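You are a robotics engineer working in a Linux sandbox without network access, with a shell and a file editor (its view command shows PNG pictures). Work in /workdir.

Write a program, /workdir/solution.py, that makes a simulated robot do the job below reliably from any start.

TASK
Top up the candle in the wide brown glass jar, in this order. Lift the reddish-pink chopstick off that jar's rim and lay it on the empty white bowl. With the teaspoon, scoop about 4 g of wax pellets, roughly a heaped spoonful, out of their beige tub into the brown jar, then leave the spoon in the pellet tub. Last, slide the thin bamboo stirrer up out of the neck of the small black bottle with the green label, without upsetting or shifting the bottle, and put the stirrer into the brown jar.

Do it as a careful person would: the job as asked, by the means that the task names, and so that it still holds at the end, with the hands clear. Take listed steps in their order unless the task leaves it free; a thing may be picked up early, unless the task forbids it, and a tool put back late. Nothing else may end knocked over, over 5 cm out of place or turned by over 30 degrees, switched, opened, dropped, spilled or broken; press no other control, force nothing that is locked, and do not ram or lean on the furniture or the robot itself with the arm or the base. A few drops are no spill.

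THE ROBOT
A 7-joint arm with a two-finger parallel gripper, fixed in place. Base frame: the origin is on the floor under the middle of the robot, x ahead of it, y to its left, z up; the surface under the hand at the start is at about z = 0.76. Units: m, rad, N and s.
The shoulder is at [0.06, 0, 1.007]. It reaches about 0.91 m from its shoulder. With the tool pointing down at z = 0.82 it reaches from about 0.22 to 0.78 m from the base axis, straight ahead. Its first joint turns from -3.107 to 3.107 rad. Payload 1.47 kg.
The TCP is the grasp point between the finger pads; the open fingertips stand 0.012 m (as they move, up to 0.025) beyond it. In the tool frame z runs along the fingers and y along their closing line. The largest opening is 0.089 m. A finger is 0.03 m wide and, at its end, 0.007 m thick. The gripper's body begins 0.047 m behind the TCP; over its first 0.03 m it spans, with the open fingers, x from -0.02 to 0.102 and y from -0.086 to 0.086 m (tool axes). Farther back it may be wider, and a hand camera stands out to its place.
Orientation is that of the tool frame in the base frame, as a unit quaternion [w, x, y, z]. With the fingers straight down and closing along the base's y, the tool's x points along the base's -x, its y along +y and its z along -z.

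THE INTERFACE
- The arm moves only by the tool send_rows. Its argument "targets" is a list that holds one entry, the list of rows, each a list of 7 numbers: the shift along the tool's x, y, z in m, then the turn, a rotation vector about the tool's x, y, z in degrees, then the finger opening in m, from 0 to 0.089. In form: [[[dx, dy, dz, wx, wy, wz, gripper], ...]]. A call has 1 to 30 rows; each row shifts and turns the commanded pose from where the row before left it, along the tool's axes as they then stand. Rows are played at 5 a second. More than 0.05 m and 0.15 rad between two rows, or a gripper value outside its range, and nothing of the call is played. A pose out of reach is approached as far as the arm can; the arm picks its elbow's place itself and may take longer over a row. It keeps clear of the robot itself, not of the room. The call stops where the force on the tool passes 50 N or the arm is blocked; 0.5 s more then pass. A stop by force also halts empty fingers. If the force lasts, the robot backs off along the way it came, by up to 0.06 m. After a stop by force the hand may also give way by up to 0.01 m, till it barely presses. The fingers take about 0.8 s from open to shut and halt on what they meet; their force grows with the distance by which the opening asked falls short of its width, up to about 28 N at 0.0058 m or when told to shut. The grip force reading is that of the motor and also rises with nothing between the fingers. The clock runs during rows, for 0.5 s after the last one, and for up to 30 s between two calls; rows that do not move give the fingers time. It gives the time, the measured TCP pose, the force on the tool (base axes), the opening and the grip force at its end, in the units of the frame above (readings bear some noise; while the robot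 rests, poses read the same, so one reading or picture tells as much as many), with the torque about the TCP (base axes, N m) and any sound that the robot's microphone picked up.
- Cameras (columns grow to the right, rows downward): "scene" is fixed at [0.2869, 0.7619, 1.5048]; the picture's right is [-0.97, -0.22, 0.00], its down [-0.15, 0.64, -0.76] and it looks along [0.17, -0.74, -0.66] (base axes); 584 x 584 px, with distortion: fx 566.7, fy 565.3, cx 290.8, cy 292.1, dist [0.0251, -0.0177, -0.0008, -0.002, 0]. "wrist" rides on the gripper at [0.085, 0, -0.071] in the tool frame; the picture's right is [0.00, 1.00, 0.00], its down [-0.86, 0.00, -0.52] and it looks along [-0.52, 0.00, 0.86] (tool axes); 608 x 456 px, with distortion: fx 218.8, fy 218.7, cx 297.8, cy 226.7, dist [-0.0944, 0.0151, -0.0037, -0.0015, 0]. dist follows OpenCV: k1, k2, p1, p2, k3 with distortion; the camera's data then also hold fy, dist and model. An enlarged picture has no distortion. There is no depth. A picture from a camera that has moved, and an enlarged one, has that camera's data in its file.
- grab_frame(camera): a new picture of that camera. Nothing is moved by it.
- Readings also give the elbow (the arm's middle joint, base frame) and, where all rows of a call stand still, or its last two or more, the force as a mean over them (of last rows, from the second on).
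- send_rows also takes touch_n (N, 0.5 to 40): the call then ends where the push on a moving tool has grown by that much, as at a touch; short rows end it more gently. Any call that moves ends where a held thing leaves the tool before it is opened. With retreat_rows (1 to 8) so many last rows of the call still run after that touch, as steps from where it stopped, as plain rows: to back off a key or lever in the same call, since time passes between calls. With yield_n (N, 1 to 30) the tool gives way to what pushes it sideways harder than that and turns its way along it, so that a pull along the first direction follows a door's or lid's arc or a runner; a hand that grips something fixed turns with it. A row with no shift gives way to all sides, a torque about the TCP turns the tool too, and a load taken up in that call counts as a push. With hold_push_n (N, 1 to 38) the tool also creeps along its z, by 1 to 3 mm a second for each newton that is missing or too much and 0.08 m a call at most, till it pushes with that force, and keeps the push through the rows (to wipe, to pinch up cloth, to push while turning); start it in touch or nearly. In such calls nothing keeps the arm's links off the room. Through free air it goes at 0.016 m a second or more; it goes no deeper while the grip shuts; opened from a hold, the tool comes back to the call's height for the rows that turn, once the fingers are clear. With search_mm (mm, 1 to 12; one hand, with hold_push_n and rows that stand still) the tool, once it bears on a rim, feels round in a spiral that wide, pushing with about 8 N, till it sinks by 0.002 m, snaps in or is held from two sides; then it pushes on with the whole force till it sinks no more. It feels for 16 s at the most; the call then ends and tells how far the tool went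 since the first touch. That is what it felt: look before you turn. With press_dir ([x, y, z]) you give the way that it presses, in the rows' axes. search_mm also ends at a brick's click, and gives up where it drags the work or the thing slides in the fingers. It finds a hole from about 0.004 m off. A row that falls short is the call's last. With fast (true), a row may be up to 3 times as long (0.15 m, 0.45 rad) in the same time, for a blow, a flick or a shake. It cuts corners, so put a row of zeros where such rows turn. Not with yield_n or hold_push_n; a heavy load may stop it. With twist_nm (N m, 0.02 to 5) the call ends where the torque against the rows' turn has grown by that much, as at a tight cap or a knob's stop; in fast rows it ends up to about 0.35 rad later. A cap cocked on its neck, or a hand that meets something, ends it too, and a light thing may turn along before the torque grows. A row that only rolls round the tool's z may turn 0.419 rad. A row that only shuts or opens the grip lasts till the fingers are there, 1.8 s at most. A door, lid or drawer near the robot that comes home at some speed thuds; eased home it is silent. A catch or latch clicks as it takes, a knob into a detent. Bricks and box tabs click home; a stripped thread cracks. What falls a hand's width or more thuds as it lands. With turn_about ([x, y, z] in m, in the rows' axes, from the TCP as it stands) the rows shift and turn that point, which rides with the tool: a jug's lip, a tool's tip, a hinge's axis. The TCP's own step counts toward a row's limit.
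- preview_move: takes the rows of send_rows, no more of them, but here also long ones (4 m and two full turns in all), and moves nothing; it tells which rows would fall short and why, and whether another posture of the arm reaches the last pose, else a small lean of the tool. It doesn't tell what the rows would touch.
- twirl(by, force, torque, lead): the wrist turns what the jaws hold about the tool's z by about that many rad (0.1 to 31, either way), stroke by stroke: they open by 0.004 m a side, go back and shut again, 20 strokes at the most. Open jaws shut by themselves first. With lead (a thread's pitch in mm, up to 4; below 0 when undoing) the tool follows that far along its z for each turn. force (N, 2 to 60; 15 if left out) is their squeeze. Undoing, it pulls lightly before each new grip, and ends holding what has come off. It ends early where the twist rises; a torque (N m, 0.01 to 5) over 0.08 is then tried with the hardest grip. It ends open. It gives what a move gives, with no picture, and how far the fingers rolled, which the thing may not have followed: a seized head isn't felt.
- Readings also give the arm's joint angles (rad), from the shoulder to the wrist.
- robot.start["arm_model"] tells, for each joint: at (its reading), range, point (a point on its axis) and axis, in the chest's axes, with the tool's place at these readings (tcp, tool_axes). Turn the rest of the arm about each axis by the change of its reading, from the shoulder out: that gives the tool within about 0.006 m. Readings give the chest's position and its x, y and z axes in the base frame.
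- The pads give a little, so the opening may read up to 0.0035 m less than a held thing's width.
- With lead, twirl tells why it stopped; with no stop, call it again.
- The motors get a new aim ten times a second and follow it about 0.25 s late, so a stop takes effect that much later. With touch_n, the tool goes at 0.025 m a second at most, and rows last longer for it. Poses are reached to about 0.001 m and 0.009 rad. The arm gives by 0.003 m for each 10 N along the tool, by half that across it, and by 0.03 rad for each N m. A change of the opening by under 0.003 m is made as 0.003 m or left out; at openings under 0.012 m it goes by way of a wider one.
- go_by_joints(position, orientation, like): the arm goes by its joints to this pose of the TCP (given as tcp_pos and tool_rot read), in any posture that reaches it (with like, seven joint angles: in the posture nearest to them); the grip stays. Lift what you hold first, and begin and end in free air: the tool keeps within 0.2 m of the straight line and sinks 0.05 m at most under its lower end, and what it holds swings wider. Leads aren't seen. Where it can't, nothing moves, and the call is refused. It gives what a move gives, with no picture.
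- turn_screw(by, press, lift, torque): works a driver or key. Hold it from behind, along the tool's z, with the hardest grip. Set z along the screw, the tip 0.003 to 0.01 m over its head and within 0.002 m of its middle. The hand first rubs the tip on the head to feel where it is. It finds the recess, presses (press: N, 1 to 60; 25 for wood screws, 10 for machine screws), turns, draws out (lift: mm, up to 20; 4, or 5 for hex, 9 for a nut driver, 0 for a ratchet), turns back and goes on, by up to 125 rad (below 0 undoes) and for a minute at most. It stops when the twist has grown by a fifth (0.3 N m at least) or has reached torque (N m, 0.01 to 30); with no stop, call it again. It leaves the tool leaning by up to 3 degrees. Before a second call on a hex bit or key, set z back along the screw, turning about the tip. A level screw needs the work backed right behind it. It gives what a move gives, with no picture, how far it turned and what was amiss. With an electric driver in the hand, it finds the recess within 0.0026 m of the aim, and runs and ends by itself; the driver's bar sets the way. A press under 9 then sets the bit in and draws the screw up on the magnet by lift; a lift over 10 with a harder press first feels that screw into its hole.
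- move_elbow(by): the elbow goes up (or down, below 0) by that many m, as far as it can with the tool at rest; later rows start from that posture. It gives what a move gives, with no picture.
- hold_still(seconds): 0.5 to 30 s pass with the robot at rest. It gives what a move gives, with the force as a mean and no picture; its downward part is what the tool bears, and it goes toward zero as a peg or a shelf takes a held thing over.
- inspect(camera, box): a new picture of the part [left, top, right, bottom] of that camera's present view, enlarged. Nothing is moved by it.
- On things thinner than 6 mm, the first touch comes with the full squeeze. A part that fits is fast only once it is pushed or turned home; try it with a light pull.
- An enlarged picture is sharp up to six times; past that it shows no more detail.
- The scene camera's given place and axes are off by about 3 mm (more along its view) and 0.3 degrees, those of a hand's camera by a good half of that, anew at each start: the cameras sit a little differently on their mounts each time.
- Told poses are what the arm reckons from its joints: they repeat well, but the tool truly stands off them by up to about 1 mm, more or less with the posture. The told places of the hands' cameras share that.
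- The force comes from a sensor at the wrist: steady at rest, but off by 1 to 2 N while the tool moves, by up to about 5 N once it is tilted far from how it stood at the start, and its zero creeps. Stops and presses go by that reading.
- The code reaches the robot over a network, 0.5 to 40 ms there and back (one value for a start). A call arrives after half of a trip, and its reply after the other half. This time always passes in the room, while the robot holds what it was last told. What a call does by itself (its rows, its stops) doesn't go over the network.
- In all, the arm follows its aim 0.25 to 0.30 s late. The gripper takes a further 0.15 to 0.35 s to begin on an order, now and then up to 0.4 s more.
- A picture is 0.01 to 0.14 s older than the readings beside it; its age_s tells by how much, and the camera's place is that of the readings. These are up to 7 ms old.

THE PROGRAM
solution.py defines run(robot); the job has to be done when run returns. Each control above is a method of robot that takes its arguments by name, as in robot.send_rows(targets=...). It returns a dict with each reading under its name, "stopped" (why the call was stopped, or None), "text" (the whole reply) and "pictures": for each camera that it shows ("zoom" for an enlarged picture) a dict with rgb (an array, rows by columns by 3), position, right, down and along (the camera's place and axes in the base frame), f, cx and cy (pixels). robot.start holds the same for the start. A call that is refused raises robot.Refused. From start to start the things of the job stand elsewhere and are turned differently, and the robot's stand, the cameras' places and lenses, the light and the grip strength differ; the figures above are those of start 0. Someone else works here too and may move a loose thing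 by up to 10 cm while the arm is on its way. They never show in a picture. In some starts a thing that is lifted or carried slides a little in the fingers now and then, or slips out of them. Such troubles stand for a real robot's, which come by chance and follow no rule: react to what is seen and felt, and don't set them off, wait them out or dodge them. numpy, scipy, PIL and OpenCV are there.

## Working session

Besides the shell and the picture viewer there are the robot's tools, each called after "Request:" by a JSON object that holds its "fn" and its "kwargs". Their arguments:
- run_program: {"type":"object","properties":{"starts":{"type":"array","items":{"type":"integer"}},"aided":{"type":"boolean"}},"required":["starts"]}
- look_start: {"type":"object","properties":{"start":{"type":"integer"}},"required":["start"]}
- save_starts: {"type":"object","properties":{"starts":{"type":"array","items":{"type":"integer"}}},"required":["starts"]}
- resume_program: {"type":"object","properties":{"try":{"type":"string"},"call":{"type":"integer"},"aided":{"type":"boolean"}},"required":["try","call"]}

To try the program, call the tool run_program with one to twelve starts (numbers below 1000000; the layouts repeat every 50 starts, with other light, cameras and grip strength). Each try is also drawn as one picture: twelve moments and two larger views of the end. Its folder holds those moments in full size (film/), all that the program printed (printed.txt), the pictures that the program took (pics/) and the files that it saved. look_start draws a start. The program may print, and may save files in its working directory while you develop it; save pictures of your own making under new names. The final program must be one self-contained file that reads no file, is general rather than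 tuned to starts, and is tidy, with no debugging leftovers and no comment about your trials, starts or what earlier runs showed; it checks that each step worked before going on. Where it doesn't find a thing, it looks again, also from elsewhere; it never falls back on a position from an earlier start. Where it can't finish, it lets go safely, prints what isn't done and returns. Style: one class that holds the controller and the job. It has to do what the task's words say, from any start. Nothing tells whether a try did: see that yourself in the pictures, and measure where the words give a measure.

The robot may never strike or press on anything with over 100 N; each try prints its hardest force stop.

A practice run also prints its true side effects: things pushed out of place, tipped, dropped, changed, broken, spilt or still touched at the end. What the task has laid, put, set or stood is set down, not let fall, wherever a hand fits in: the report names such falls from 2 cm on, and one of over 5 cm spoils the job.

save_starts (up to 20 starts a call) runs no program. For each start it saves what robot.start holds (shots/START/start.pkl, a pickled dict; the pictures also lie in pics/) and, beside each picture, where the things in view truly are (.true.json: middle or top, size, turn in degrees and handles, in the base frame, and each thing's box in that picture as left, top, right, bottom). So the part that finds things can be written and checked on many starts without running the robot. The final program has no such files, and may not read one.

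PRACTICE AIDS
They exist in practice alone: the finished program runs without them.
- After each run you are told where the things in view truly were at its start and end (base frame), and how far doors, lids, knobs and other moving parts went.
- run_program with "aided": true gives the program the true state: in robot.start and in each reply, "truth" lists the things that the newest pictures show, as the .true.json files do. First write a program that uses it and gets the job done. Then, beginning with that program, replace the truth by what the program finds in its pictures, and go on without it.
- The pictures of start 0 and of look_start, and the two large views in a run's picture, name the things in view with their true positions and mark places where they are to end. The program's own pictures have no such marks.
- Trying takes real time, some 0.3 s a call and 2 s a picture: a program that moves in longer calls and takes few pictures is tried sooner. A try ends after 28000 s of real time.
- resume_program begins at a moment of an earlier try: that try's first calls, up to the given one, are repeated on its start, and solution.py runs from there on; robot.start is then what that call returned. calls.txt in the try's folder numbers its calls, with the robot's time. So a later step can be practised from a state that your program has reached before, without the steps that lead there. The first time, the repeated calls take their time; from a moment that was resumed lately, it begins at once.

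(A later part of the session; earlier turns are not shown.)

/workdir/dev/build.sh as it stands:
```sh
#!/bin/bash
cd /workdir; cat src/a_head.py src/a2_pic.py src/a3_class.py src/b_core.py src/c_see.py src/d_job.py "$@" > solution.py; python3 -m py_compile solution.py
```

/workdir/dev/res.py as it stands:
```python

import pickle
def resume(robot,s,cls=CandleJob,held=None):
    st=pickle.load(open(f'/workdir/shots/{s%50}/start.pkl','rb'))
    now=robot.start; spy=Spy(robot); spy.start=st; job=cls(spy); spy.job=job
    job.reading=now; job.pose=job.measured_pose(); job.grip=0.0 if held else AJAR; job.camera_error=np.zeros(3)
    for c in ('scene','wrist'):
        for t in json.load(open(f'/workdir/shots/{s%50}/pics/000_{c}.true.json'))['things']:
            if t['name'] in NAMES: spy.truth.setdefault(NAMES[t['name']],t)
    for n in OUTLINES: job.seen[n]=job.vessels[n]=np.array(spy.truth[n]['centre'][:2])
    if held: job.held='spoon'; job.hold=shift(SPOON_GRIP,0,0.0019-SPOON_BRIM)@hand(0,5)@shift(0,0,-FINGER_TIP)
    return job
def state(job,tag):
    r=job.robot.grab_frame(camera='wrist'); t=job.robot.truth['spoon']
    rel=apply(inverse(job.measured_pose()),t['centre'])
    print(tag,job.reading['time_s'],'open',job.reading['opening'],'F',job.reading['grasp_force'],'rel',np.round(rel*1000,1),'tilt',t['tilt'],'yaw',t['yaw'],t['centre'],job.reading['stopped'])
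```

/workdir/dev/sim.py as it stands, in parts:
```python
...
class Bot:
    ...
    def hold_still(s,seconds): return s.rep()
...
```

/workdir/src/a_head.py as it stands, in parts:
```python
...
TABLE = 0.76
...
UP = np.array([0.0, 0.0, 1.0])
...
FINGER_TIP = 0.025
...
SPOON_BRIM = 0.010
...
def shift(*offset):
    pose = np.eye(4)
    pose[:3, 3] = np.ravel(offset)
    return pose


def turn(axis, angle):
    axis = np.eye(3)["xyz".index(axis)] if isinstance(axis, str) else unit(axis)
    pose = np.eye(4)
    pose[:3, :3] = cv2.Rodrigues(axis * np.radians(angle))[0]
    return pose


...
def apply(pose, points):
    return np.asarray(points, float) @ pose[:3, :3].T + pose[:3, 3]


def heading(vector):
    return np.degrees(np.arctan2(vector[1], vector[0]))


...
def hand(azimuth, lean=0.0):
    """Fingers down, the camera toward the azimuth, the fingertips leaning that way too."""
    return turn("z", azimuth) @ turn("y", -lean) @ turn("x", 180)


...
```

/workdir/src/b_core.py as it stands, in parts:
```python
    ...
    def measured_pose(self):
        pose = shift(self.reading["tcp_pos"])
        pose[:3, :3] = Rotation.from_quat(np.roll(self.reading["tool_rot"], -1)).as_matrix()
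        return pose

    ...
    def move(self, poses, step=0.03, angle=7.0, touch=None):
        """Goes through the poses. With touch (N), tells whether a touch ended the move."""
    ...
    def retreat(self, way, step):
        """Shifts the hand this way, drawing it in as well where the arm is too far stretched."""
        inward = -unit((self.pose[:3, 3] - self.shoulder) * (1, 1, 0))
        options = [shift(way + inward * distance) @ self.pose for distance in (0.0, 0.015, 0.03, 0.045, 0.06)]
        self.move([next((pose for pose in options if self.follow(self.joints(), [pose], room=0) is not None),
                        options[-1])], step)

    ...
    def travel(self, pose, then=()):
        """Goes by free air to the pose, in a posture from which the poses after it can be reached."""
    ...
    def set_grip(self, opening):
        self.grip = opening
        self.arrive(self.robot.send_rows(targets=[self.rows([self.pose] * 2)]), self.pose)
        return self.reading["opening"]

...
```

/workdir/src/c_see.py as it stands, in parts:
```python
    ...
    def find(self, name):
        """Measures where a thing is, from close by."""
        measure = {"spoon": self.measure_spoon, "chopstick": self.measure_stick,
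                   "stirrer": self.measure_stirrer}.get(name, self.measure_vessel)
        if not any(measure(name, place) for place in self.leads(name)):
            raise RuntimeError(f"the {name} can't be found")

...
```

View /workdir/dev/m1.png

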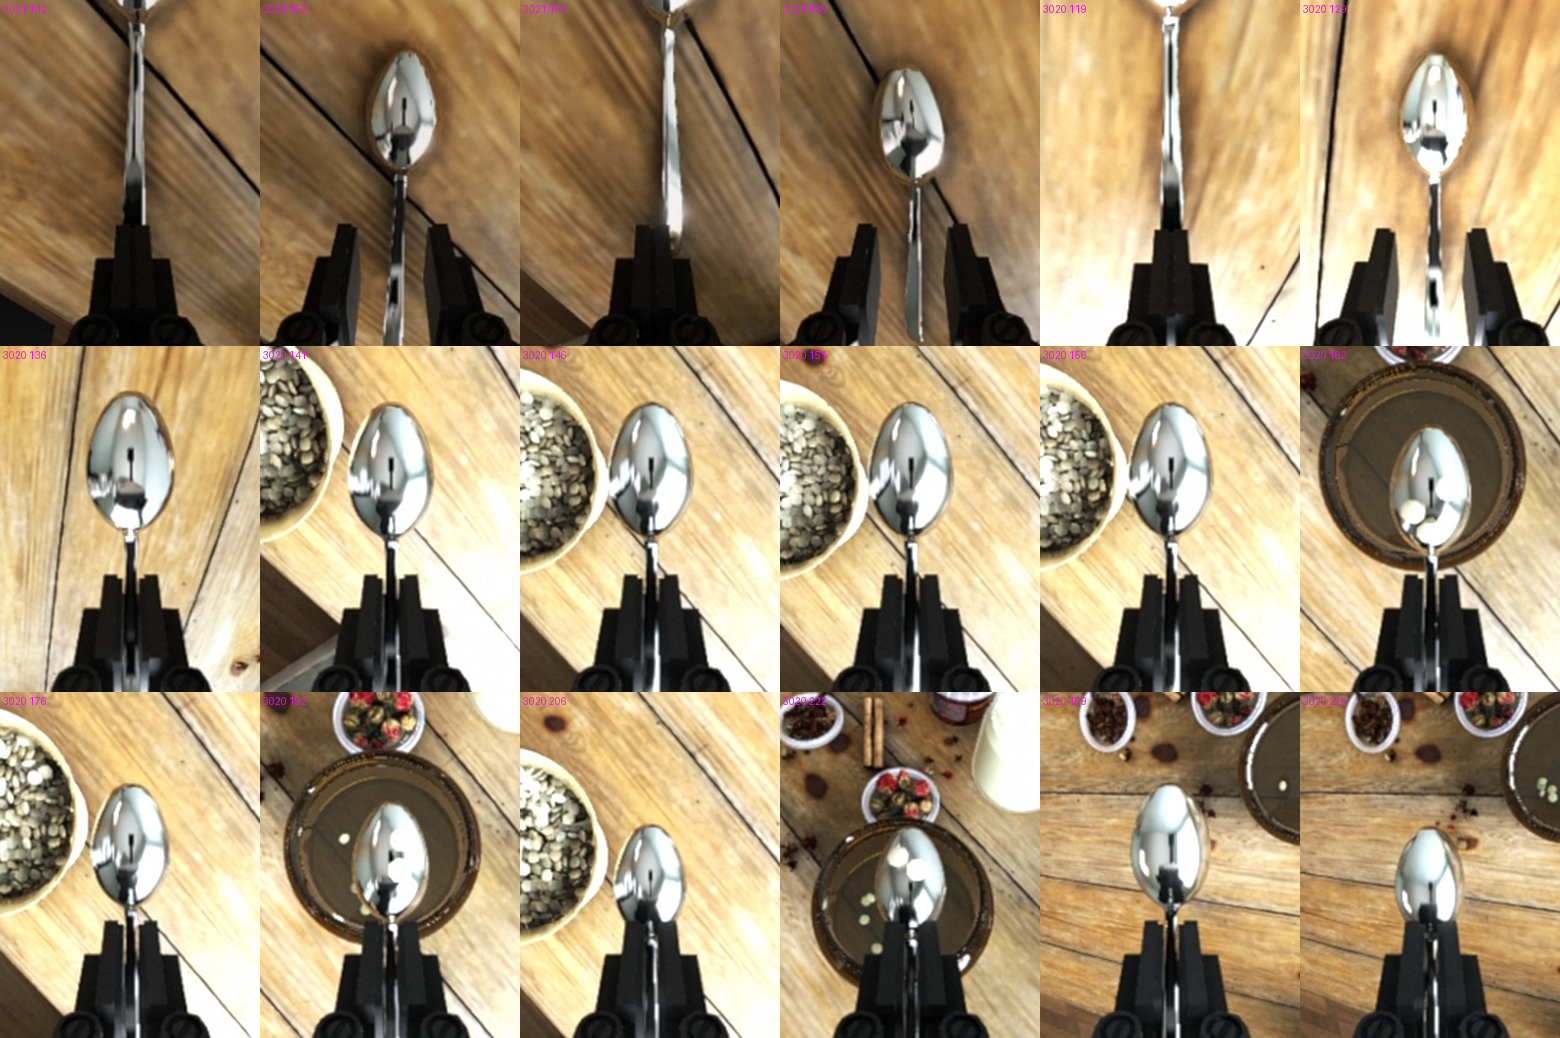

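```bash
cd /workdir
cat > dev/x11.py <<'E'
def st(job,tag):
    job.robot.grab_frame(camera='wrist'); t=job.robot.truth['spoon']
    print(tag,'open',job.reading['opening'],'tipz',round(1000*(apply(job.measured_pose(),(0,0,FINGER_TIP))[2]-TABLE),1),'tilt',t['tilt'],'yaw',t['yaw'],t['centre'],t.get('size'),'F',job.reading['contact_force'])
def run(robot):
    job=resume(robot,20); st(job,'start'); job.seen['spoon']=np.array(job.robot.truth['spoon']['centre'][:2]); job.find('spoon')
    print(np.round(apply(job.spoon,(-0.047,0,0)),4),heading(job.spoon[:3,0]))
    job.set_grip(0.0)
    for spot in (-0.045,-0.10,0.0):
        hold=shift(spot,0,-SPOON_BRIM)@hand(0,0)@shift(0,0,-FINGER_TIP); g=job.spoon@hold
        if spot==-0.045: job.travel(shift(UP*0.05)@g,[g])
        job.move([shift(UP*0.025)@g]); r=job.move([shift(UP*-0.002)@g],0.002,touch=1.5); st(job,f'touch {spot} {r}')
        job.move([shift(UP*0.03)@g],0.005); st(job,'off')
    job.find('spoon')
    job.set_grip(0.016); spot=-0.085
    def at(roll,h): return job.spoon@shift(spot,0,h-SPOON_BRIM)@turn('x',roll)@hand(0,0)@shift(0,0,-FINGER_TIP)
    job.travel(at(30,0.06),[at(30,0.006),at(-40,0.02)]); st(job,'ready')
    job.move([at(30,0.016)],0.006); r=job.move([at(30,-0.002)],0.0015,touch=2.0); st(job,f'table {r}')
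    job.move([shift(UP*0.0005)@job.pose]); job.set_grip(0.0); st(job,'shut')
    job.move([shift(UP*0.012)@job.pose],0.003); st(job,'lifted')
    job.move([at(0,0.022),at(-40,0.02)],0.01,5); st(job,'rolled')
    job.move([at(-40,0.008)],0.002,touch=2.0); st(job,'down')
    job.set_grip(0.016); job.robot.hold_still(seconds=0.5); st(job,'open')
    job.retreat(-0.045*job.pose[:3,2],0.006); st(job,'end')
E
dev/build.sh dev/aided.py dev/res.py dev/x11.py
```

```text
(no output)
```

Request:
{"fn": "resume_program", "kwargs": {"try": "028_start3020", "call": 112, "aided": true}}

```text
start 3020: the program ran to its end; ended at 214 s after 47 calls; force stops 0; side effects: none; picture: runs/032_start3020/film.png
truly, at the start (base frame, m): rosewood chopstick middle [0.473, -0.45, 0.843], turned 33.0 degrees; weighing bowl middle [0.422, -0.689, 0.788], turned -92.0 degrees; teaspoon middle [0.504, 0.019, 0.767], turned -127.0 degrees; wax pellet tub middle [0.178, -0.337, 0.804], turned -79.0 degrees; amber candle jar middle [0.461, -0.471, 0.817], turned -135.0 degrees; bamboo stirrer middle [0.726, -0.422, 0.838], turned 33.0 degrees; oil bottle middle [0.731, -0.419, 0.79], turned -147.0 degrees
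truly, at the end (base frame, m): rosewood chopstick middle [0.411, -0.678, 0.82], turned 135.0 degrees; weighing bowl middle [0.422, -0.688, 0.788], turned -92.0 degrees; teaspoon middle [0.484, -0.127, 0.767], turned 65.0 degrees; wax pellet tub middle [0.178, -0.337, 0.804], turned -79.0 degrees; amber candle jar middle [0.461, -0.471, 0.817], turned -135.0 degrees; bamboo stirrer middle [0.726, -0.422, 0.838], turned 33.0 degrees; oil bottle middle [0.731, -0.419, 0.79], turned -147.0 degrees; rose petal middle [0.483, -0.336, 0.763], turned -37.0 degrees; rose petal middle [0.503, -0.337, 0.763], turned -39.0 degrees; rose petal middle [0.503, -0.362, 0.763], turned -34.0 degrees; rose petal middle [0.513, -0.365, 0.763], turned -125.0 degrees; rose petal middle [0.52, -0.381, 0.763], turned -102.0 degrees; rose petal middle [0.612, -0.342, 0.763], turned -147.0 degrees; star anise middle [0.639, -0.343, 0.765], turned -147.0 degrees; star anise middle [0.634, -0.361, 0.768], turned -104.0 degrees; star anise middle [0.654, -0.345, 0.765], turned -151.0 degrees
truly, parts that move: lighter key slides from 0 (shut) to 4 (open) mm: -0 at the start, -0 to -0 on the way, -0 at the end
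start open 0.026 tipz 252.5 tilt 176 yaw 58.0 [0.489, -0.129, 0.768] [0.14, 0.029, 0.014] F [0.2, -0.4, 0.7]
[ 0.488  -0.1305  0.77  ] 57.875
touch -0.045 True open 0.0 tipz 3.0 tilt 173 yaw 58.0 [0.489, -0.13, 0.765] [0.14, 0.029, 0.014] F [-0.7, -0.4, 1.2]
off open 0.0 tipz 30.1 tilt 176 yaw 58.0 [0.489, -0.129, 0.768] [0.14, 0.029, 0.014] F [-0.3, 0.0, 0.7]
touch -0.1 True open 0.0 tipz 4.5 tilt 173 yaw 58.0 [0.489, -0.13, 0.765] [0.14, 0.029, 0.014] F [-0.2, 0.0, 1.2]
off open 0.0 tipz 30.6 tilt 176 yaw 58.0 [0.489, -0.129, 0.768] [0.14, 0.029, 0.014] F [0.1, 0.0, 0.5]
touch 0.0 True open 0.0 tipz 11.8 tilt 176 yaw 58.0 [0.49, -0.129, 0.768] [0.14, 0.029, 0.014] F [-0.2, -0.2, 1.5]
off open 0.0 tipz 30.4 tilt 176 yaw 58.0 [0.49, -0.129, 0.768] [0.14, 0.029, 0.014] F [0.4, -0.4, 0.6]
ready open 0.016 tipz 60.2 tilt 176 yaw 58.0 [0.49, -0.129, 0.768] [0.14, 0.029, 0.014] F [-0.9, -0.4, 1.8]
table True open 0.016 tipz 6.7 tilt 176 yaw 58.0 [0.49, -0.129, 0.768] [0.14, 0.029, 0.014] F [-1.0, -0.2, 1.8]
shut open 0.0036 tipz 6.6 tilt 122 yaw 64.0 [0.491, -0.13, 0.774] [0.14, 0.029, 0.014] F [-1.2, -0.5, 1.3]
lifted open 0.0036 tipz 19.8 tilt 122 yaw 64.0 [0.491, -0.13, 0.787] [0.14, 0.029, 0.014] F [-0.7, -0.2, 1.0]
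rolled open 0.0036 tipz 20.0 tilt 53 yaw 61.0 [0.485, -0.127, 0.785] [0.14, 0.029, 0.014] F [0.7, -0.2, 0.3]
down open 0.0036 tipz 9.3 tilt 52 yaw 61.0 [0.485, -0.127, 0.775] [0.14, 0.029, 0.014] F [1.0, -0.2, 0.4]
open open 0.016 tipz 9.4 tilt 18 yaw 65.0 [0.484, -0.127, 0.767] [0.14, 0.029, 0.014] F [0.8, -0.1, 0.1]
end open 0.016 tipz 44.3 tilt 18 yaw 65.0 [0.484, -0.127, 0.767] [0.14, 0.029, 0.014] F [0.7, -0.5, 0.4]
```

```bash
cd /workdir; cp -r src dev/src_final3; grep -n "0\.018" src/*.py; grep -n "def lattice" -A22 src/a2_pic.py; grep -n "colours(\|circle(\|placed(\|best(" src/*.py | cut -c1-110
```

```text
src/a_head.py:71:SCOOP = [(-0.005, 0.045, 0), (-0.010, 0.012, 48), (-0.010, -0.018, 48), (0.004, -0.038, 46),
src/a_head.py:73:         (0.018, 0.004, 8), (0.010, 0.018, -2), (0.000, 0.045, -2)]
src/b_core.py:315:        self.set_grip(0.018)
src/d_job.py:49:                    and self.clearance([over @ pose, pose], self.hand_points(0.018), ("chopstick",)) > 0.004
src/d_job.py:248:                               and self.clearance(route, self.hand_points(0.018), ("tub",)) > 0.01)
src/d_job.py:281:            if (self.clearance(poses, self.hand_points(0.018), ("stirrer",)) > 0.007
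62:def lattice(*ranges):
63-    return np.stack(np.meshgrid(*ranges, indexing="ij"), -1).reshape(-1, len(ranges))
64-
65-
66-def patch(centre, radius, step):
67-    """Places (x, y) that cover a disc."""
68-    offsets = lattice(*[np.arange(-(radius // step), radius // step + 1) * step] * 2)
69-    return centre[:2] + offsets[np.linalg.norm(offsets, axis=1) <= radius]
70-
71-
72-def circle(radius, height, count):
73-    angles = np.linspace(0, 2 * np.pi, count, endpoint=False)
74-    return np.c_[radius * np.cos(angles), radius * np.sin(angles), np.full(count, height)]
75-
76-
77-def placed(shape, places, plane=shift(0, 0, TABLE)):
78-    """A shape at each of the places (x, y) or (x, y, angle) in a plane."""
79-    spin = np.exp(1j * np.radians(places[:, 2:])) if places.shape[1] > 2 else 1.0
80-    flat = (shape[:, 0] + 1j * shape[:, 1]) * spin + places[:, :1] + 1j * places[:, 1:2]
81-    return apply(plane, np.stack([flat.real, flat.imag, np.broadcast_to(shape[:, 2], flat.shape)], -1))
82-
83-
84-def turned(places, step):
src/a2_pic.py:38:def colours(picture, points):
src/a2_pic.py:72:def circle(radius, height, count):
src/a2_pic.py:77:def placed(shape, places, plane=shift(0, 0, TABLE)):
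src/a2_pic.py:95:def best(score, guesses, count):
src/a2_pic.py:114:    guesses, tops = best(score, guesses, 3000), []
src/a2_pic.py:124:    inside = np.vstack([circle(0.016, height - 0.015, 5), circle(0.033, height - 0.015, 10)]
src/a2_pic.py:126:        inside = circle(0.057, 0.058, 16)
src/a2_pic.py:127:    light, red, yellow, rough = average(colours(picture, placed(inside, places)))
src/a2_pic.py:133:        around = average(colours(picture, placed(circle(radius + 0.025, height / 2, 12), pla
src/a2_pic.py:140:    rings = np.array([placed(circle(*ring, count), places) for ring in RINGS[name]])
src/a2_pic.py:142:    outward = (sight * circle(1, 0, count)).sum(-1) / -sight[..., 2]
src/a2_pic.py:157:    return peaks(score, best(lambda places: score(places, 16), guesses, 2000), (step, step),
src/a2_pic.py:168:    light, red, yellow, _ = colours(picture, placed(shape + UP * SPOON_BRIM, places))
src/a2_pic.py:180:        return steel(circle(0.008, 0, 8), circle(0.03, 0, 12), places)
src/a2_pic.py:183:        whole = np.vstack([SPOON_HANDLE[2:] * (1, 0, 1), circle(0.009, 0, 10) * (1.7, 1, 1)]
src/a2_pic.py:188:        outline = placed(spoon_outline() + UP * SPOON_BRIM, places)
src/a2_pic.py:192:    guesses = best(looks, turned(best(bowl, patch(centre, radius, 0.004), 1500), 4), 5000)
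src/a2_pic.py:201:    return peaks(lambda places: match(picture, placed(spoon_outline() + UP * SPOON_BRIM, pla
src/a2_pic.py:211:        return match(picture, placed(shape, moves * (1, 0, 1), plane) + moves[:, 1, None, No
src/a2_pic.py:221:    floor = colours(picture, np.insert(jar + places, 2, TABLE + 0.012, axis=1))[0]
src/a2_pic.py:222:    glass = np.nanmedian(colours(picture, placed(circle(0.057, 0.058, 32), jar[None]))[0])
src/a2_pic.py:234:    left, near, far, right = (np.tensordot(tint, colours(picture, points + offset * side)[:3
src/a2_pic.py:251:        tint = np.tensordot(STREAKS[name][1], colours(picture, placed(cross, places))[:3], 1
src/a2_pic.py:260:    cross = np.vstack([(0, 0, piece[0, 2]), circle(0.01, piece[0, 2], 4)[[0, 2, 1, 3]]])
src/a2_pic.py:261:    guesses = turned(best(spot, patch(centre, radius, 0.002), 1500), 6)
src/a2_pic.py:263:    for _, place in peaks(lambda places: ridge(picture, name, placed(piece, places), 12),
src/a2_pic.py:265:        first, second = placed(piece, place[None])[0, :, :2]
src/a2_pic.py:267:        guess = best(score, (first + spans[..., None] * (second - first)).reshape(-1, 4), 1)
src/a2_pic.py:292:    label, glass = (np.median(colours(picture, placed(circle(0.009, height, 9), places)), ax
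src/a2_pic.py:294:    around = average(colours(picture, placed(circle(0.03, 0.028, 12), places))[0])
src/a2_pic.py:305:        return np.minimum(bottle_looks(picture, places), ridge(picture, "stirrer", placed(st
src/a2_pic.py:307:    guesses = best(lambda places: bottle_looks(picture, places), guesses, 1000)
src/a2_pic.py:328:    guess = peaks(sharper, best(score, np.tile(bottle[:2], 2) + offsets, 200), (0.001,) * 4)
src/a2_pic.py:336:    rim = centre + circle(radius, 0, 360)[:, :2]
src/a2_pic.py:338:    return ridge(picture, name, placed(piece, places), 20).max()
src/c_see.py:229:        disc = np.vstack([circle(radius, 0, 30) for radius in (0.02, 0.05, 0.08, 0.11)])
src/c_see.py:230:        return best(lambda places: -np.ptp(colours(picture, placed(disc, places))[:3], axis=-
```

```bash
cd /workdir; ls; ls dev; wc -l src/*; cat dev/build.sh; cat dev/ed.py
```

```text
__pycache__
dev
pics
runs
shots
solution.py
src
start0
aided.py
base.py
build.sh
data.py
e1.py
e2.py
e3.py
e4.py
e5.py
e6.py
ed.py
ends.py
fake.py
final_1.py
final_2.py
final_3.py
hold.pkl
inject.py
kin.py
lint.py
m1.png
m2.png
mont.py
o1.txt
o2.txt
o7.txt
p1.py
p10.py
p11.py
p12.py
p13.py
p14.py
p15.py
p16.py
p17.py
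p18.py
p19.py
p2.py
p20.py
p21.py
p22.py
p23.py
p24.py
p25.py
p26.py
p27.py
p28.py
p29.py
p3.py
p30.py
p31.py
p32.py
p33.py
p34.py
p35.py
p4.py
p5.py
p6.py
p7.py
p8.py
p9.py
pv.py
res.py
seg.npy
seq.py
sim.py
src_final2
src_final3
stub.py
summ.py
t1.py
t10.py
t11.py
t12.py
t2.py
t3.py
t4.py
t5.py
t6.py
t7.py
t8.py
t9.py
tools.py
tr.py
truth.py
watch.py
weigh.py
x1.py
x10.py
x11.py
x2.py
x3.py
x4.py
x5.py
x6.py
x7.py
x8.py
x9.py
  338 src/a2_pic.py
    5 src/a3_class.py
  143 src/a_head.py
  331 src/b_core.py
  231 src/c_see.py
  382 src/d_job.py
    4 src/e_run.py
 1434 total
#!/bin/bash
cd /workdir; cat src/a_head.py src/a2_pic.py src/a3_class.py src/b_core.py src/c_see.py src/d_job.py "$@" > solution.py; python3 -m py_compile solution.py
def sub(path,old,new):
    s=open(path).read(); assert s.count(old)==1,(path,old[:60],s.count(old)); open(path,'w').write(s.replace(old,new))
def cut(path,first,last,new):
    s=open(path).read(); a=s.index(first); b=s.index(last,a) if last else len(s); open(path,'w').write(s[:a]+new+s[b:])
H,P,B,C,D=['/workdir/src/'+f for f in('a_head.py','a2_pic.py','b_core.py','c_see.py','d_job.py')]
W='/workdir/dev/watch.py'
```

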